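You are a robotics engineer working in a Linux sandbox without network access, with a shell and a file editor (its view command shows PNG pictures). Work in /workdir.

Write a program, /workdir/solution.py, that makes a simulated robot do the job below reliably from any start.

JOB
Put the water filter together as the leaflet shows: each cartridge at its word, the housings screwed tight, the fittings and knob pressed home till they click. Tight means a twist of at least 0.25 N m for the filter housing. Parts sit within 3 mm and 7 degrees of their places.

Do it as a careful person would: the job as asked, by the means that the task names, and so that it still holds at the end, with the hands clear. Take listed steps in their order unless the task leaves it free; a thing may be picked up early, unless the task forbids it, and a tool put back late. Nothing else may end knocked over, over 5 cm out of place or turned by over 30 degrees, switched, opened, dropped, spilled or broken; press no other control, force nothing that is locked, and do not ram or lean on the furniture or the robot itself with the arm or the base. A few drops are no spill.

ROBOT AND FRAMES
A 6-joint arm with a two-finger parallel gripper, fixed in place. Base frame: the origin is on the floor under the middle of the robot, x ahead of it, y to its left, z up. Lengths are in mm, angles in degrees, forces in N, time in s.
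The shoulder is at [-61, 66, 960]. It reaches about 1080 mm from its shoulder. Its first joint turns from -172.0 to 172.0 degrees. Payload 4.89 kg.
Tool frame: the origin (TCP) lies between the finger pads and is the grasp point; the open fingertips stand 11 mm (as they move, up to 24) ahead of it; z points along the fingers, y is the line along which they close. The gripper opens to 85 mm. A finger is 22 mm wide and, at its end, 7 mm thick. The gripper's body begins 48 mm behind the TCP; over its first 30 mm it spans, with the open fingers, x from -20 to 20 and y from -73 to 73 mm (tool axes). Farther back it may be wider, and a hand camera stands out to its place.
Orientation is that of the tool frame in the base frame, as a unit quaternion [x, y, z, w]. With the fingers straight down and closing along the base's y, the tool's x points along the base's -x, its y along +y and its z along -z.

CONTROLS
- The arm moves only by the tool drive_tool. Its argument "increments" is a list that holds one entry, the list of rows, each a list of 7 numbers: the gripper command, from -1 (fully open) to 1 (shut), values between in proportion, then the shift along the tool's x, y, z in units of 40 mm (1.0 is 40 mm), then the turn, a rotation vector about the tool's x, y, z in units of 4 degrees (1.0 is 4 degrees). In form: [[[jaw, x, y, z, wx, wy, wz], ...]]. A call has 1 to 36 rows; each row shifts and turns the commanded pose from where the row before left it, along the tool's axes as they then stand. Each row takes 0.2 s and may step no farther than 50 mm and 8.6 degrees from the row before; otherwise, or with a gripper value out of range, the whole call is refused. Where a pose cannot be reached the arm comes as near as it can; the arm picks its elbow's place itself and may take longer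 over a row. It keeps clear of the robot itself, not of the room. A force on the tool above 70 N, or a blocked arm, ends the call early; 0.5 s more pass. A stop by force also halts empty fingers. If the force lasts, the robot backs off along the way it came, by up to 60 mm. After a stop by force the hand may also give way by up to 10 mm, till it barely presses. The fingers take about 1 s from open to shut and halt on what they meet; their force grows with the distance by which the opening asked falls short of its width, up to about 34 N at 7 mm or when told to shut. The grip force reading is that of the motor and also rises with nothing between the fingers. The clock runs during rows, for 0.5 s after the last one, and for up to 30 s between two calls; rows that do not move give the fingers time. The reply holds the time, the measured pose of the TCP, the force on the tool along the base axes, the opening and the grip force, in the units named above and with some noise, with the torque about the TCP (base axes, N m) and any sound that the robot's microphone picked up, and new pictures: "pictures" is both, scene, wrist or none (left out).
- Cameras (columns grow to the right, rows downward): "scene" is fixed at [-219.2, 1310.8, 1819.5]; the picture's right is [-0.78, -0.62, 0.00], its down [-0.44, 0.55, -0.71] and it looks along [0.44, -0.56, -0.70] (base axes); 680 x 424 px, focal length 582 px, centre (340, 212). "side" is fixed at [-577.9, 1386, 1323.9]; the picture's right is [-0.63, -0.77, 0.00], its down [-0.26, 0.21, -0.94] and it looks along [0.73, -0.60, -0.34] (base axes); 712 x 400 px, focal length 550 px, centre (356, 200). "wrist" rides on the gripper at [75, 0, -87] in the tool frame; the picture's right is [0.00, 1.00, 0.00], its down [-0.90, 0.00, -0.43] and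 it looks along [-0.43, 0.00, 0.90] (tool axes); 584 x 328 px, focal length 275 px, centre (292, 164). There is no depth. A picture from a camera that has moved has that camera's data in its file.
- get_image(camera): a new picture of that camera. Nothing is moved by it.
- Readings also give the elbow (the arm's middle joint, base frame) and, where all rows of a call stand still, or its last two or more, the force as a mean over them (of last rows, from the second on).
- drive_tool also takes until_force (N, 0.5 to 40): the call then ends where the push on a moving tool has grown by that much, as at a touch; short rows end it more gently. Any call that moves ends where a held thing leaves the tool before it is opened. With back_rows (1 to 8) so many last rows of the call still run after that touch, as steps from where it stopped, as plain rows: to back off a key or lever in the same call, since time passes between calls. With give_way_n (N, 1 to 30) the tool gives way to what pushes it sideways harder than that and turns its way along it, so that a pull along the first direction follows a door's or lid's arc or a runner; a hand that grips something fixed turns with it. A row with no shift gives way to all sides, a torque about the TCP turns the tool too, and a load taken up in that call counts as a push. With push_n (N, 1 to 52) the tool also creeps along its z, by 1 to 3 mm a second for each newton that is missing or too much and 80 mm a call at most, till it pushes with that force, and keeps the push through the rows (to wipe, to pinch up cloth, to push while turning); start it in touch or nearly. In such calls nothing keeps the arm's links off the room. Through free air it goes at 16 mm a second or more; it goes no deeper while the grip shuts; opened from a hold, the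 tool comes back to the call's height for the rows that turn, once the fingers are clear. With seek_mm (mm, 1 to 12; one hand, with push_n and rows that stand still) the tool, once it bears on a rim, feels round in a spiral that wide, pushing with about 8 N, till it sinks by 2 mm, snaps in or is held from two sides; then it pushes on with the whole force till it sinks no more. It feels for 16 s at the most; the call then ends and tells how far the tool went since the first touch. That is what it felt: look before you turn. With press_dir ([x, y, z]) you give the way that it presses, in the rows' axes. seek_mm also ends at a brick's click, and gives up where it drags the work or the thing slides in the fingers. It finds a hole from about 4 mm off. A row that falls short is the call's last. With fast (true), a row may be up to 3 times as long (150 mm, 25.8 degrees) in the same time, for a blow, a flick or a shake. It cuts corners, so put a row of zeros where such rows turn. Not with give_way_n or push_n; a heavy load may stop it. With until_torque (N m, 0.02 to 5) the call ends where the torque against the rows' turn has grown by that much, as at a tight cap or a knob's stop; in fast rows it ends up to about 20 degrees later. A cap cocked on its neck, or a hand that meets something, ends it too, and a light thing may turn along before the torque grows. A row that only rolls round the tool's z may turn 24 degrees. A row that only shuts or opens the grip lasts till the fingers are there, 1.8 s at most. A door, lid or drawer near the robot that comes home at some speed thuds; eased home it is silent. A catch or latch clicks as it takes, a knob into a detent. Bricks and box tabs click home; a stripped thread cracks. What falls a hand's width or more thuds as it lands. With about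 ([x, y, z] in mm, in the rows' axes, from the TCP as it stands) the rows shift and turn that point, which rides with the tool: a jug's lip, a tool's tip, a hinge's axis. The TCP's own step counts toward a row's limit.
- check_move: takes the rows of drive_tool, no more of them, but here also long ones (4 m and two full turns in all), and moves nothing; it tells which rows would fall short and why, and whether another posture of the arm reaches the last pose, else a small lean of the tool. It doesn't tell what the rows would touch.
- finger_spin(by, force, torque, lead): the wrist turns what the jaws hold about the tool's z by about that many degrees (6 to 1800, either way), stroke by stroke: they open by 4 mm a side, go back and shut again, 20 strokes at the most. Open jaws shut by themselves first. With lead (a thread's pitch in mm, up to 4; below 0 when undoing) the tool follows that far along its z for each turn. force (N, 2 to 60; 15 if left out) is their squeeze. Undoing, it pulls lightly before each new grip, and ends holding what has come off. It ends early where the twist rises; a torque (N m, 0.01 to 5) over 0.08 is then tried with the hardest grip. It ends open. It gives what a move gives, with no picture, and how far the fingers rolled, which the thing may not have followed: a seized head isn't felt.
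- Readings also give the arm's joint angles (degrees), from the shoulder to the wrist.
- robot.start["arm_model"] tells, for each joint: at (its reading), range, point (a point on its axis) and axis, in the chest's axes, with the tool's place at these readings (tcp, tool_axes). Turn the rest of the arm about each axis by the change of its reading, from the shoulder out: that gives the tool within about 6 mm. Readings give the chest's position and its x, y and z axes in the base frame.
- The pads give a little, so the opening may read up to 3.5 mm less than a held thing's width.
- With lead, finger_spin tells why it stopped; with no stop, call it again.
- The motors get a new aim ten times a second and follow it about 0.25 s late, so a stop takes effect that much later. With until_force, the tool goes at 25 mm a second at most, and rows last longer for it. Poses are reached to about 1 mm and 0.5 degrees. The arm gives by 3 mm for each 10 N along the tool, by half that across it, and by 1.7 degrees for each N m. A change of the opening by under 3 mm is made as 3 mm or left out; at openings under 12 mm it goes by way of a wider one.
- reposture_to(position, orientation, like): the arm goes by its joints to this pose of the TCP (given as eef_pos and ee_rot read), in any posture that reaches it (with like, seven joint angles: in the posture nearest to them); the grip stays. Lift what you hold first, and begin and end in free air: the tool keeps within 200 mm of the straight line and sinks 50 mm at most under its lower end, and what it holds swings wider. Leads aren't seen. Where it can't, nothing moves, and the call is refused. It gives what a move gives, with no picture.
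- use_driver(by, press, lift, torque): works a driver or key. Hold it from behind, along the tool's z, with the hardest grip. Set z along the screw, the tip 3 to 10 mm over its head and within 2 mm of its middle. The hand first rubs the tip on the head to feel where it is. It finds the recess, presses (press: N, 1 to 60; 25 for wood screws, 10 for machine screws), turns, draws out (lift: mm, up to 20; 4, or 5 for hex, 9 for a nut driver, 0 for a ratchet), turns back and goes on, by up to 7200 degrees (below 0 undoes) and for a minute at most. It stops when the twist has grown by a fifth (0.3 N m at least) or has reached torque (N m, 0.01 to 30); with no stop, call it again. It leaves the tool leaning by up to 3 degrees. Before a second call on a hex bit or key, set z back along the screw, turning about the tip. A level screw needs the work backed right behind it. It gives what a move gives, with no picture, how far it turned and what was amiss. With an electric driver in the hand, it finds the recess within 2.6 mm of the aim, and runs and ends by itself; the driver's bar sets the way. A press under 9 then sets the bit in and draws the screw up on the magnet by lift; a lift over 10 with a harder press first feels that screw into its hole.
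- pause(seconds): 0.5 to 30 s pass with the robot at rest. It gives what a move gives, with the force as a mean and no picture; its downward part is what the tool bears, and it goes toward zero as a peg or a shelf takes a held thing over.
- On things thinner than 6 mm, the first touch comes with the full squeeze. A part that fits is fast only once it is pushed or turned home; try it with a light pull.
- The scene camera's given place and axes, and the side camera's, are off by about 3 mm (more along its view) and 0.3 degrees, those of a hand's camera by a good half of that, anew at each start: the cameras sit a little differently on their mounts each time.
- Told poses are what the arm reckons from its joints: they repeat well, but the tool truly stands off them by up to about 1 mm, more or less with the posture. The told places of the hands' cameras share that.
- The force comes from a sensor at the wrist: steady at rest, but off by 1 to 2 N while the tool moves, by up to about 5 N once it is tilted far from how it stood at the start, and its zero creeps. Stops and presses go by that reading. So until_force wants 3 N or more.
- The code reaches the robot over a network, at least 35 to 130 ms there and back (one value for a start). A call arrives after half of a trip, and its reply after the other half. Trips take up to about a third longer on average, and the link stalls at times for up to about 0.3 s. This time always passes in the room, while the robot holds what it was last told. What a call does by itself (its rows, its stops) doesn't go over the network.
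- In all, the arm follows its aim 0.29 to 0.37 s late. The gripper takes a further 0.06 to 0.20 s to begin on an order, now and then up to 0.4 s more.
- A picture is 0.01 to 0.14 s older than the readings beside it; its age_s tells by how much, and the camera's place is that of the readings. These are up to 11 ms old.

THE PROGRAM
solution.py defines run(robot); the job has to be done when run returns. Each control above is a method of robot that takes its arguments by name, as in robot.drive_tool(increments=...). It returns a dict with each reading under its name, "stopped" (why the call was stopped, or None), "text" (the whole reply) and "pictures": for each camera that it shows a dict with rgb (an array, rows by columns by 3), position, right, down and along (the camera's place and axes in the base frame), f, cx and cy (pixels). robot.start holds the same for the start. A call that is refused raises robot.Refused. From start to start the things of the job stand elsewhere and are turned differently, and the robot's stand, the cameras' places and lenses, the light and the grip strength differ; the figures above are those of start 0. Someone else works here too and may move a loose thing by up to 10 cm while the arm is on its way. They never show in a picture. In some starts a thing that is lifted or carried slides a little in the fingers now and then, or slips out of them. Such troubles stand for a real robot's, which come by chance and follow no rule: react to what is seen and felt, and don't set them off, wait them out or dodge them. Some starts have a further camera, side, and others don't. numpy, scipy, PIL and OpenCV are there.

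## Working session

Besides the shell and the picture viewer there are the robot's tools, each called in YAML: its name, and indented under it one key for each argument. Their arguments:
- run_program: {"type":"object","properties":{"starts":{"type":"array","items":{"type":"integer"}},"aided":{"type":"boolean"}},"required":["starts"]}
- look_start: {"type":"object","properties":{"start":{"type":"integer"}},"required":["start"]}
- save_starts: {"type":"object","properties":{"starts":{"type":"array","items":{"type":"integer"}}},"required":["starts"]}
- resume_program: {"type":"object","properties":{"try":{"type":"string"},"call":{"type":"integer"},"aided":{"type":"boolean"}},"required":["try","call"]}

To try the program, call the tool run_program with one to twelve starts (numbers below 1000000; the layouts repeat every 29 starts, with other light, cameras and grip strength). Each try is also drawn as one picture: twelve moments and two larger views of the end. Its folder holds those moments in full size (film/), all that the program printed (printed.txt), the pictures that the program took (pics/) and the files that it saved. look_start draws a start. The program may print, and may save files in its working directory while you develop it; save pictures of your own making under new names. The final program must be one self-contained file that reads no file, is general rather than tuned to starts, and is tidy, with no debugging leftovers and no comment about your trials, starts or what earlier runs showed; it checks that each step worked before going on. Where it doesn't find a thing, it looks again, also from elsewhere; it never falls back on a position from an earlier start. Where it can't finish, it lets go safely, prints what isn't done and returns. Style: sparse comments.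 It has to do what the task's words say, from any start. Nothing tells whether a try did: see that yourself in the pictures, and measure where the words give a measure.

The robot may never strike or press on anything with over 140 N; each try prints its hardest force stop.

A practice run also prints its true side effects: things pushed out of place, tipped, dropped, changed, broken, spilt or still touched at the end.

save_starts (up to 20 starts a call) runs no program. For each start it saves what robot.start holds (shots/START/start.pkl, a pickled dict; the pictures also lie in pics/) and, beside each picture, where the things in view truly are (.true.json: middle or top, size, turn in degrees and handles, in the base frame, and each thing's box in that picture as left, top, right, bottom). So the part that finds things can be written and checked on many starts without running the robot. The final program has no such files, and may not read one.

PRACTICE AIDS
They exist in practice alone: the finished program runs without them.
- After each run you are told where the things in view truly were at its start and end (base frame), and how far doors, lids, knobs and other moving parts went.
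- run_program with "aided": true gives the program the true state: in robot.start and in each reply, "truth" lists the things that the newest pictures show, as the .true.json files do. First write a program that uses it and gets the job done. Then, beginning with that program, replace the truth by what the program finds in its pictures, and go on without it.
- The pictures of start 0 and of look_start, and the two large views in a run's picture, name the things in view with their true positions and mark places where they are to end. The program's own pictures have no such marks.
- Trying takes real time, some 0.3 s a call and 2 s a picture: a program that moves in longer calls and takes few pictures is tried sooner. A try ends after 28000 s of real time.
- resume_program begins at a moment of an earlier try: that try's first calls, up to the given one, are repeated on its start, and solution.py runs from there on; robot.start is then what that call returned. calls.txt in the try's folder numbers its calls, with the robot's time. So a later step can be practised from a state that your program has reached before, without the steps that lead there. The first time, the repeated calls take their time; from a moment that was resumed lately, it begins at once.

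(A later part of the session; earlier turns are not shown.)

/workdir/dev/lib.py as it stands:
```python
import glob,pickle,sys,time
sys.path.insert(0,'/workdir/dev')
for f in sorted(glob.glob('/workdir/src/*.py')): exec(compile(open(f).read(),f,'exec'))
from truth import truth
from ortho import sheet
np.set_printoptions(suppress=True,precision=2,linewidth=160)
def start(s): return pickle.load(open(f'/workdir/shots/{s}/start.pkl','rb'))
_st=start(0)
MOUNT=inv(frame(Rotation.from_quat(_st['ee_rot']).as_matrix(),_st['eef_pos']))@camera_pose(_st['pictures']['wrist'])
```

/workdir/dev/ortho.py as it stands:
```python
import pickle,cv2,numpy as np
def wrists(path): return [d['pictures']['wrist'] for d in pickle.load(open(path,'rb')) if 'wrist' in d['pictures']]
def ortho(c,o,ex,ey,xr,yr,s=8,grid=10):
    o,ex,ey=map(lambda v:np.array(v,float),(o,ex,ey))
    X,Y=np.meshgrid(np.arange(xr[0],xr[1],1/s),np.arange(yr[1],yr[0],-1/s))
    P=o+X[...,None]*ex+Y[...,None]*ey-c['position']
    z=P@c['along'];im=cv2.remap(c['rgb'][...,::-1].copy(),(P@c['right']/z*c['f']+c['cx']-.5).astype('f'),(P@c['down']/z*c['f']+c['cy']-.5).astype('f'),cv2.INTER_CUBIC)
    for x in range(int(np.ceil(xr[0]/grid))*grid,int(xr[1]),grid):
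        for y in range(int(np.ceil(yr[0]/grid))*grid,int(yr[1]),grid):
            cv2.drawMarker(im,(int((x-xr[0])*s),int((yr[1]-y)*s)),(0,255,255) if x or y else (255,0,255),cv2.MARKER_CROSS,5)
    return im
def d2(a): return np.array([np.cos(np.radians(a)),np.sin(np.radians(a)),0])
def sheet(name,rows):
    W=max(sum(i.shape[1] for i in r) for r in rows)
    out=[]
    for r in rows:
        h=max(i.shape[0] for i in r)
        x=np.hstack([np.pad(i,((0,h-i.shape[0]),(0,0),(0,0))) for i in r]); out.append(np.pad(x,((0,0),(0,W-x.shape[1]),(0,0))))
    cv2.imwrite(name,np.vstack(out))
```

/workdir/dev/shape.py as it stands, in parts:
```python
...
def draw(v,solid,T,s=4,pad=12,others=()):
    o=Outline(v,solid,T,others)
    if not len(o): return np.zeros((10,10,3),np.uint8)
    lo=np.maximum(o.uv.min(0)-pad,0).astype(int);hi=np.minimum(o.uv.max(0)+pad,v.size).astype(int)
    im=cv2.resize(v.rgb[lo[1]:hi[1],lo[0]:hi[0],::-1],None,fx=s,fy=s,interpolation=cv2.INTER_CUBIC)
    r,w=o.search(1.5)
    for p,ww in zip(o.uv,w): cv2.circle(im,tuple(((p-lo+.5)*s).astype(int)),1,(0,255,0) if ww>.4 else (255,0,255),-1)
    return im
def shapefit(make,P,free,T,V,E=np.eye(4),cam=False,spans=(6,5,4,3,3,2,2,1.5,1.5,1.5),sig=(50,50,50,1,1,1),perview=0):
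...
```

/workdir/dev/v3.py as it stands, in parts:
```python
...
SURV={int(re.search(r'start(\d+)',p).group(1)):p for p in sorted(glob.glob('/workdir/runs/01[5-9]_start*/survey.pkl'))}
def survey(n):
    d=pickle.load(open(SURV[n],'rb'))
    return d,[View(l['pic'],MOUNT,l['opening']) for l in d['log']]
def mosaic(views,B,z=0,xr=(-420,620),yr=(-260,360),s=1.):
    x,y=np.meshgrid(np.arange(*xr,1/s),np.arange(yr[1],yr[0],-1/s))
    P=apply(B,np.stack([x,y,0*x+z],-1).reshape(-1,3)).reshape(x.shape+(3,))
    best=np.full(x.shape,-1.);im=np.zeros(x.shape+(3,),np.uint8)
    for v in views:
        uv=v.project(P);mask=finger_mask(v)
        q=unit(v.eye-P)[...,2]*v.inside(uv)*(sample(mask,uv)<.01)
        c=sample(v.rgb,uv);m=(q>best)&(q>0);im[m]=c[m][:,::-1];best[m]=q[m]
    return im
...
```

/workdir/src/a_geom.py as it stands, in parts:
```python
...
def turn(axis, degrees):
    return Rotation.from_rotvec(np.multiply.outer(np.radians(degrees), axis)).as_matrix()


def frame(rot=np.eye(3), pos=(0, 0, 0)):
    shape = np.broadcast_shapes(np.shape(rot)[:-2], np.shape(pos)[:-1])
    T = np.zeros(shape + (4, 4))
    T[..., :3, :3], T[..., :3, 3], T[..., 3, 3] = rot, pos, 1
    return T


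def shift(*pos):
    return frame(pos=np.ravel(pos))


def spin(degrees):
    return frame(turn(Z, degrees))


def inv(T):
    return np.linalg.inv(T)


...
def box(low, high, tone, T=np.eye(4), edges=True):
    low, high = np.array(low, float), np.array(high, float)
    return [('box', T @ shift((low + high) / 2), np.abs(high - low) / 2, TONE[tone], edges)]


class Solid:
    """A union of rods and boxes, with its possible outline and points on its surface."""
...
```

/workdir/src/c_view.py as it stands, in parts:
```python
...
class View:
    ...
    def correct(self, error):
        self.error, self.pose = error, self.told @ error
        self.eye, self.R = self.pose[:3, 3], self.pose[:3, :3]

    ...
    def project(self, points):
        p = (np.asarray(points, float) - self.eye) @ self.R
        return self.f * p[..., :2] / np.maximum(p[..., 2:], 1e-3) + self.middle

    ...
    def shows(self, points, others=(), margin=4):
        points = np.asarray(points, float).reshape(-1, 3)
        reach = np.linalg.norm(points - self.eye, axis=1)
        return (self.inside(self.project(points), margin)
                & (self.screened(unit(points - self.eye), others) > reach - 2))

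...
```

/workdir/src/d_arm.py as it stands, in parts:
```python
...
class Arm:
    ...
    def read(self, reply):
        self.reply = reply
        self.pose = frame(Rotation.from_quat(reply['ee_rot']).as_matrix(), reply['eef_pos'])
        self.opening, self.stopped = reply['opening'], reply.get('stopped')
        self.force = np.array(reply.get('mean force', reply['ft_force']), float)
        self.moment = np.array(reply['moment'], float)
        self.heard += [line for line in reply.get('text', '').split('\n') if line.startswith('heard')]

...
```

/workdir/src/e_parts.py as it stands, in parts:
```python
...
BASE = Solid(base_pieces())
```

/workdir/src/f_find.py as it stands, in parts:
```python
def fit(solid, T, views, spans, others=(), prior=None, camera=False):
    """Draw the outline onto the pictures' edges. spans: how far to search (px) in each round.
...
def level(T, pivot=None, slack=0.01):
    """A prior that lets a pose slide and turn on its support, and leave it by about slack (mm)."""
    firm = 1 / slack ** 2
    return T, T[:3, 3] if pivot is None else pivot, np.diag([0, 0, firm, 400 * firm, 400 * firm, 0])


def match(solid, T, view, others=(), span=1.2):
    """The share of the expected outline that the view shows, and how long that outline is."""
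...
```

View /workdir/dev/m1.png

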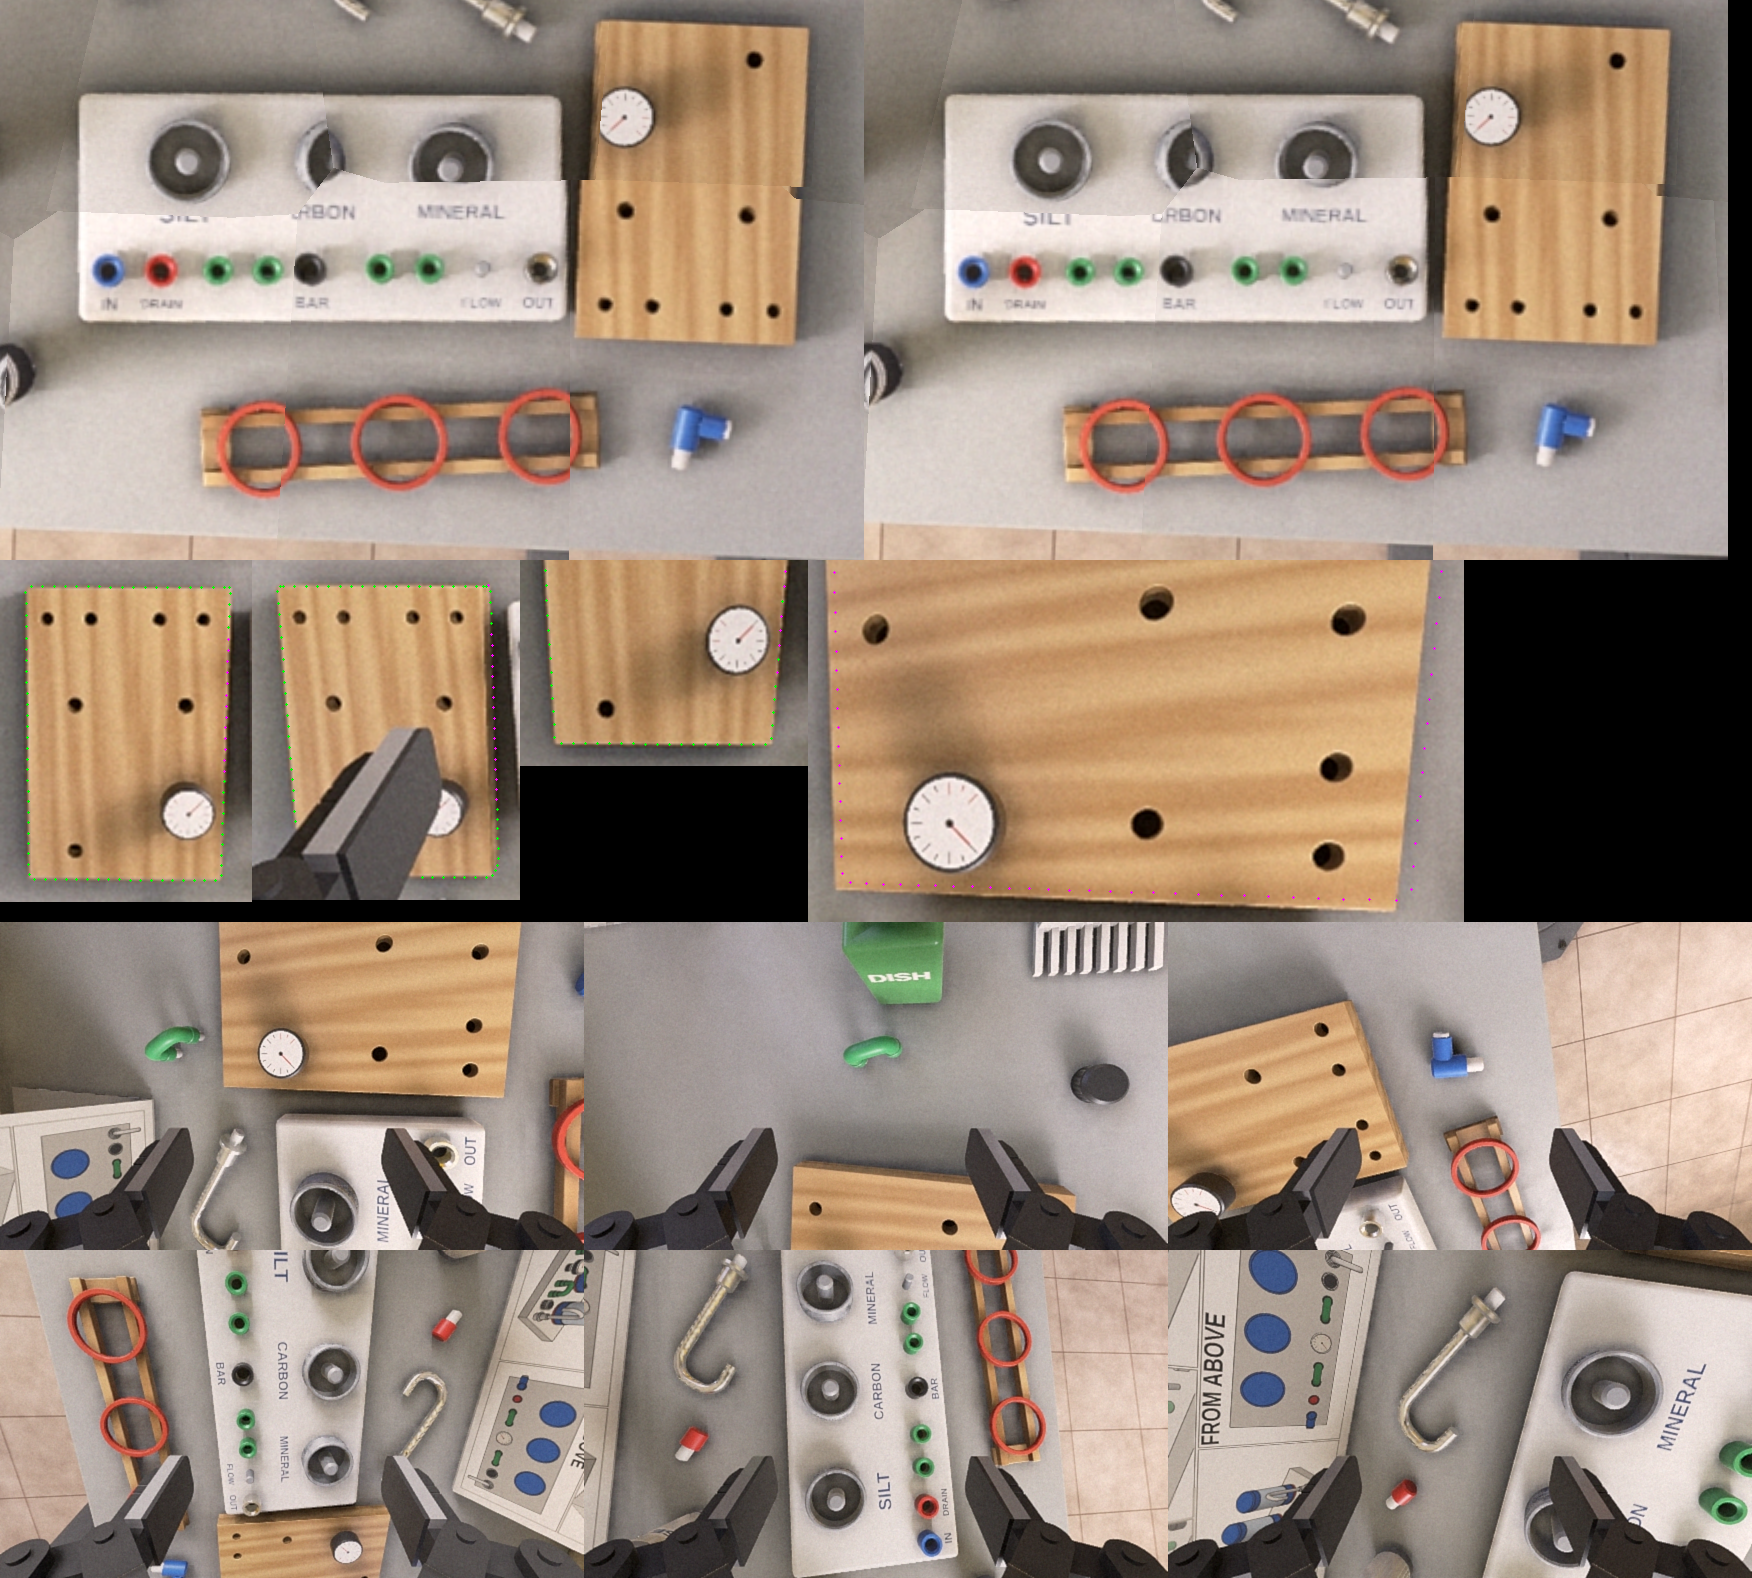

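```bash
cd /workdir && cat > dev/s4.py <<'EOF'
from v3 import *
for n in sorted(SURV):
    d,V=survey(n);tb=[t for t in d['start']['truth'] if 'base' in t['name']]
    t0=time.time()
    B=fit(BASE,d['B'],V[:10],(10,10,8,6,4),prior=level(d['B']))
    B=fit(BASE,B,V,(8,8,6,6,5,4,4,3,3,2,2,1.5,1.5),prior=level(d['B']),camera=True)
    print(n,(B[:2,3]-tb[0]['centre'][:2]).round(1),(d['B'][:2,3]-tb[0]['centre'][:2]).round(1),V[0].error[:3,3],Rotation.from_matrix(V[0].error[:3,:3]).as_rotvec(degrees=True),round(time.time()-t0,1))
    print('   ',' '.join('%.2f/%d'%match(BASE,B,v) for v in V if match(BASE,B,v)[1]>100))
EOF
python3 dev/s4.py
```

```text
29 [0.5 0.7] [7.7 3.3] [ 0.2   0.41 -3.17] [ 0.25 -0.19 -0.14] 3.9
    0.76/351 0.57/807 0.58/245 0.78/353 0.71/737 0.80/876 0.58/534 0.70/458 0.86/293 0.81/153 0.76/617 0.79/403 0.62/320 0.63/369 0.52/848 0.77/917
30 [0.1 0.8] [-3.1  2.4] [0.88 0.16 3.76] [-0.08 -0.16  0.04] 3.8
    0.44/114 0.45/114 0.52/732 0.76/294 0.75/347 0.54/761 0.67/847 0.49/607 0.70/341 0.73/424 0.82/400 0.30/192 0.70/791 0.61/893 0.67/257
33 [ 0.4 -0.2] [ 2.1 -3.1] [ 0.87 -0.45 -0.82] [ 0.01 -0.1  -0.08] 4.0
    0.70/320 0.73/751 0.80/311 0.78/408 0.75/703 0.78/883 0.69/554 0.64/220 0.82/709 0.83/110 0.56/140 0.50/153 0.72/812 0.70/843 0.65/123 0.82/258
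35 [0.2 0.2] [-1.5 -4. ] [-0.23 -0.04  0.08] [ 0.04  0.18 -0.08] 3.8
    0.79/351 0.78/770 0.78/223 0.75/349 0.78/739 0.75/890 0.65/565 0.77/237 0.84/569 0.77/300 0.72/907 0.74/836 0.71/324
36 [ 0.1 -0.1] [-2.9 -8.8] [ 1.29 -0.01 -1.2 ] [ 0.13  0.26 -0.16] 4.5
    0.78/270 0.67/775 0.65/262 0.69/400 0.74/781 0.73/857 0.68/649 0.67/276 0.82/417 0.85/377 0.92/107 0.77/779 0.71/915 0.66/592 0.68/372 0.69/262
38 [ 0.2 -0. ] [3.8 0. ] [ 0.71  0.19 -2.95] [ 0.3   0.34 -0.02] 3.8
    0.71/364 0.71/747 0.81/330 0.79/445 0.72/703 0.71/861 0.69/631 0.75/429 0.76/289 0.89/146 0.85/144 0.68/858 0.71/814 0.70/266
41 [ 0.6 -0.3] [1.  4.1] [ 1.79  0.77 -0.65] [-0.06 -0.23 -0.18] 4.2
    0.70/445 0.76/336 0.78/431 0.79/696 0.82/852 0.66/642 0.75/492 0.89/261 0.84/376 0.87/194 0.79/386 0.72/373 0.53/347 0.54/127 0.59/910 0.74/813
43 [1.4 0.8] [-6.6  5.7] [-0.    1.58  0.06] [ 0.15 -0.   -0.08] 3.5
    0.80/256 0.73/720 0.69/331 0.74/449 0.75/723 0.74/846 0.71/664 0.59/209 0.79/544 0.89/108 0.78/776 0.75/926 0.47/358
45 [0.4 0.7] [-0.   1.2] [ 0.78 -0.5   2.4 ] [0.06 0.05 0.04] 3.9
    0.71/291 0.69/752 0.40/244 0.60/397 0.66/731 0.66/873 0.64/642 0.76/471 0.82/319 0.81/101 0.75/821 0.71/911 0.74/252 0.64/352
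49 [-0.9  0.6] [-0.2 -2.2] [-1.72  1.65  2.86] [-0.07 -0.17 -0.  ] 3.0
    0.76/464 0.84/222 0.76/313 0.79/700 0.82/872 0.70/378 0.40/123 0.67/500 0.82/810 0.79/878 0.64/176
50 [0.6 0.7] [13.   3.6] [-0.47 -1.15 -0.52] [ 0.19 -0.1  -0.05] 3.4
    0.60/345 0.72/743 0.67/354 0.74/422 0.79/726 0.75/843 0.65/658 0.62/225 0.67/237 0.85/221 0.78/898 0.67/773 0.65/287
54 [-0.2  0.9] [-4.2 -0.1] [1.24 0.67 1.53] [ 0.04 -0.16  0.17] 3.5
    0.36/168 0.53/131 0.78/737 0.89/250 0.81/312 0.78/781 0.75/842 0.69/688 0.46/213 0.77/506 0.79/478 0.76/803 0.66/850 0.61/169
56 [0.3 0.7] [-5.7 -4.1] [-0.51  1.16 -0.76] [-0.08 -0.09 -0.09] 3.9
    0.63/428 0.79/227 0.74/356 0.72/726 0.76/884 0.66/542 0.76/479 0.84/321 0.87/611 0.87/203 0.78/266 0.74/784 0.74/917 0.57/318 0.67/224
```

```bash
cd /workdir && python3 - <<'EOF'
s=open('dev/v3.py').read()
s=s.replace("def mosaic(","""def cal(n):
    import os
    d,V=survey(n);f=f'/tmp/cal{n}.pkl'
    if not os.path.exists(f):
        B=fit(BASE,d['B'],V[:10],(10,10,8,6,4),prior=level(d['B']))
        B=fit(BASE,B,V,(8,8,6,6,5,4,4,3,3,2,2,1.5,1.5),prior=level(d['B']),camera=True)
        pickle.dump((B,V[0].error),open(f,'wb'))
    B,E=pickle.load(open(f,'rb'))
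    for v in V: v.correct(E)
    return d,V,B,E
def mosaic(""")
open('dev/v3.py','w').write(s)
EOF
cat > dev/s3.py <<'EOF'
from v3 import *
import shape
from shape import draw,shapefit
S=(12,10,8,6,5,4,3,3,2,2,1.5,1.5);sig=(50,50,1e-3,1e-5,1e-5,1)
rows=[]
for n in (36,54):
    d,V,B,E=cal(n)
    def block(a,b,h): return Solid(box((-a,-b,0),(a,b,h),'wood'))
    P,T,_=shapefit(block,dict(a=65,b=95,h=20),['a','b','h'],B@(shift(232,15,0) if n==36 else shift(268,0,0)@spin(-4)),V,E=E,sig=sig,spans=S)
    r2=[draw(V[5],block(**P),T,1)]
    seals=np.array([t['centre'] for t in d['start']['truth'] if 'seal' in t['name']]);yaw=[t['yaw'] for t in d['start']['truth'] if 'seal' in t['name']][0]
    def rack(a,b,c,h,e,g): return Solid(box((-a,-b,0),(a,-c,h),'wood')+box((-a,c,0),(a,b,h),'wood')+box((-a,-c,0),(-e,c,g),'wood')+box((e,-c,0),(a,c,g),'wood'))
    P,T,_=shapefit(rack,dict(a=122,b=22,c=14,h=12,e=106,g=6),['a','b','c','h','e','g'],frame(turn(Z,yaw),(*seals.mean(0)[:2],740)),V,E=E,sig=sig,spans=S[4:])
    print(seals.mean(0))
    r2+=[draw(V[i],rack(**P),T,2) for i in (5,13)]
    def leaf(a,l,s): return Solid(box((-a,0,-1),(a,l,0),'paper',shift(0,0,1)@frame(turn(X,s))))
    P,T,_=shapefit(leaf,dict(a=208,l=300,s=55),['a','s'],B@(shift(0,175,0)@spin(-2) if n==36 else shift(25,200,0)),V,E=E,sig=sig,spans=(25,20,15)+S)
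    print(inv(B)@T)
    rows+=[r2,[draw(V[i],leaf(**P),T,1,200) for i in (3,4,7)]]
sheet('dev/m1.png',rows)
EOF
rm -f dev/m1.png; python3 dev/s3.py
```

```text
n 536 mad 0.2 pos [437.02 259.75 740.06] eul [-90.    -0.01   0.  ]
{'a': 64.88, 'b': 98.18, 'h': 19.35}
n 513 mad 0.26 pos [271.31 435.45 740.  ] eul [-85.35  -0.    -0.  ]
{'a': 124.42, 'b': 20.24, 'c': 13.8, 'h': 11.48, 'e': 108.0, 'g': 1.98}
[272.   436.33 755.  ]
n 13 mad 0.13 pos [573.07 506.57 740.01] eul [-96.55  -0.01   0.  ]
{'a': 209.14, 'l': 300.0, 's': 56.46}
[[  0.99   0.15  -0.    -8.11]
 [ -0.15   0.99   0.   160.41]
 [  0.    -0.     1.     0.  ]
 [  0.     0.     0.     1.  ]]
n 621 mad 0.34 pos [ 252.06 -586.06  740.01] eul [179.29  -0.    -0.01]
{'a': 64.71, 'b': 97.91, 'h': 19.87}
n 490 mad 0.22 pos [ 514.23 -425.88  740.  ] eul [174.61  -0.     0.  ]
{'a': 124.9, 'b': 20.62, 'c': 13.46, 'h': 10.9, 'e': 107.33, 'g': 3.68}
[ 514.33 -427.    755.  ]
n 128 mad 0.21 pos [ 497.36 -774.07  739.98] eul [-176.77   -0.     -0.01]
{'a': 204.58, 'l': 300.0, 's': 61.79}
[[  1.     0.01   0.    28.05]
 [ -0.01   1.     0.   204.57]
 [ -0.    -0.     1.     0.  ]
 [  0.     0.     0.     1.  ]]
```

View /workdir/dev/m1.png

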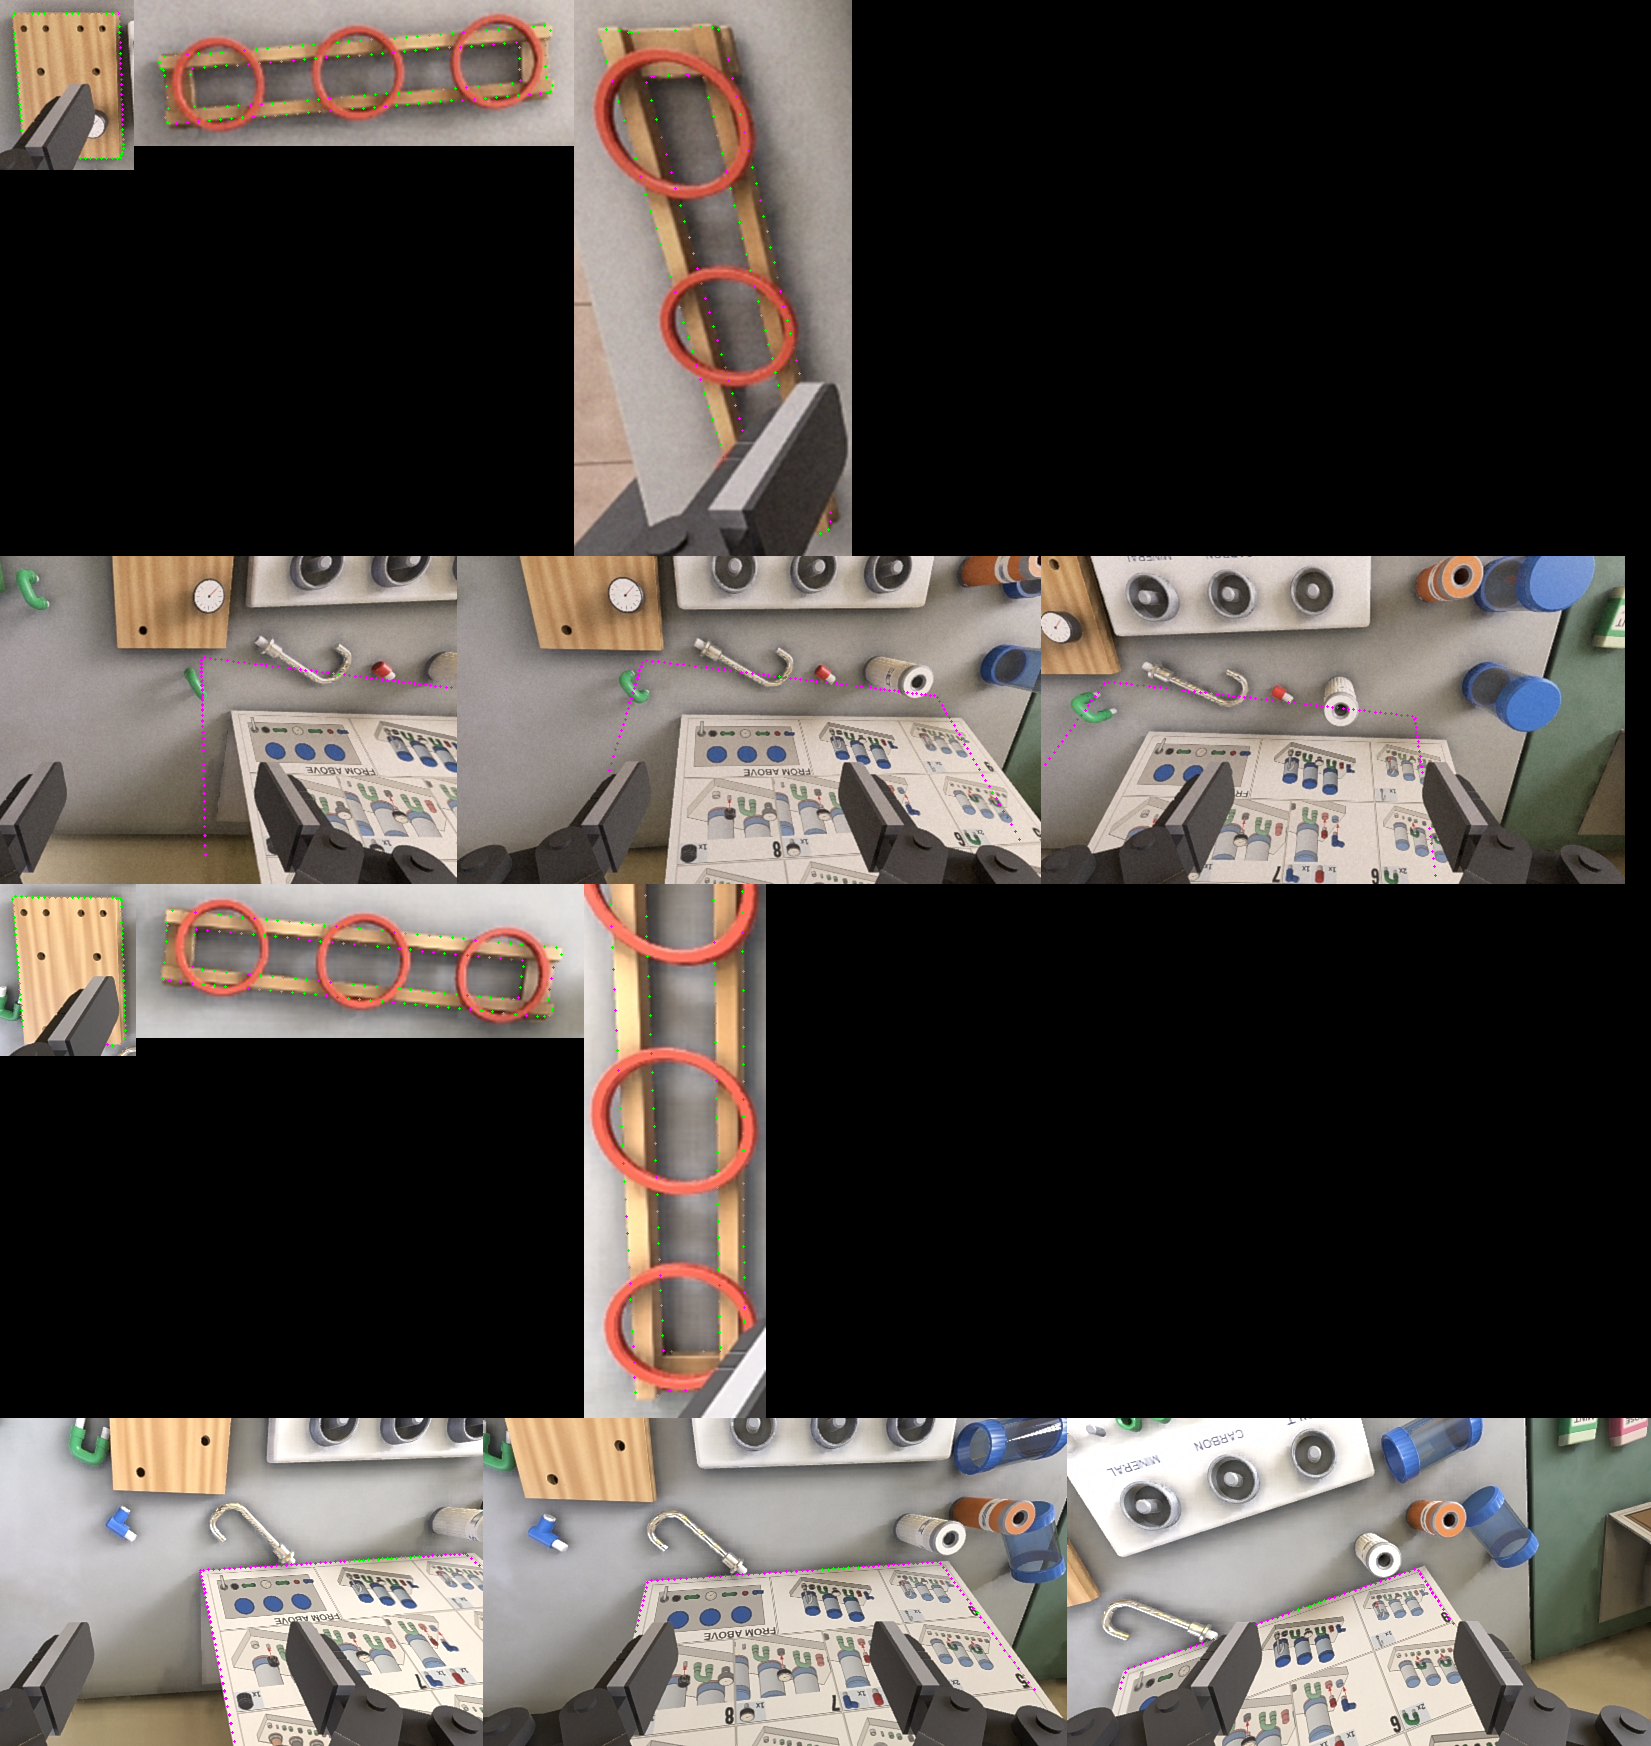

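```bash
cd /workdir && cat > dev/s5.py <<'EOF'
from v3 import *
ims=[]
for n in sorted(SURV):
    d,V,B,E=cal(n)
    t=[t for t in d['start']['truth'] if 'spout' in t['name']][0];c=np.array(t['centre'])
    k=[i for i,l in enumerate(d['log']) if l['tag']=='filter spout']
    v=V[k[0]] if k else min((v for v in V if v.shows(c,margin=40)[0]),key=lambda v:np.linalg.norm(v.eye-c))
    u=v.project(c);s=v.f/np.linalg.norm(v.eye-c)
    im=cv2.warpAffine(v.rgb[...,::-1].copy(),np.array([[2.6/s,0,215-u[0]*2.6/s],[0,2.6/s,215-u[1]*2.6/s]]),(430,430),flags=cv2.INTER_CUBIC)
    cv2.putText(im,str(n),(5,25),0,.9,(0,255,255),2);ims.append(im)
ims=ims[1:]
sheet('dev/m1.png',[ims[i:i+4] for i in range(0,len(ims),4)])
EOF
rm -f dev/m1.png; python3 dev/s5.py
```

```text
(no output)
```

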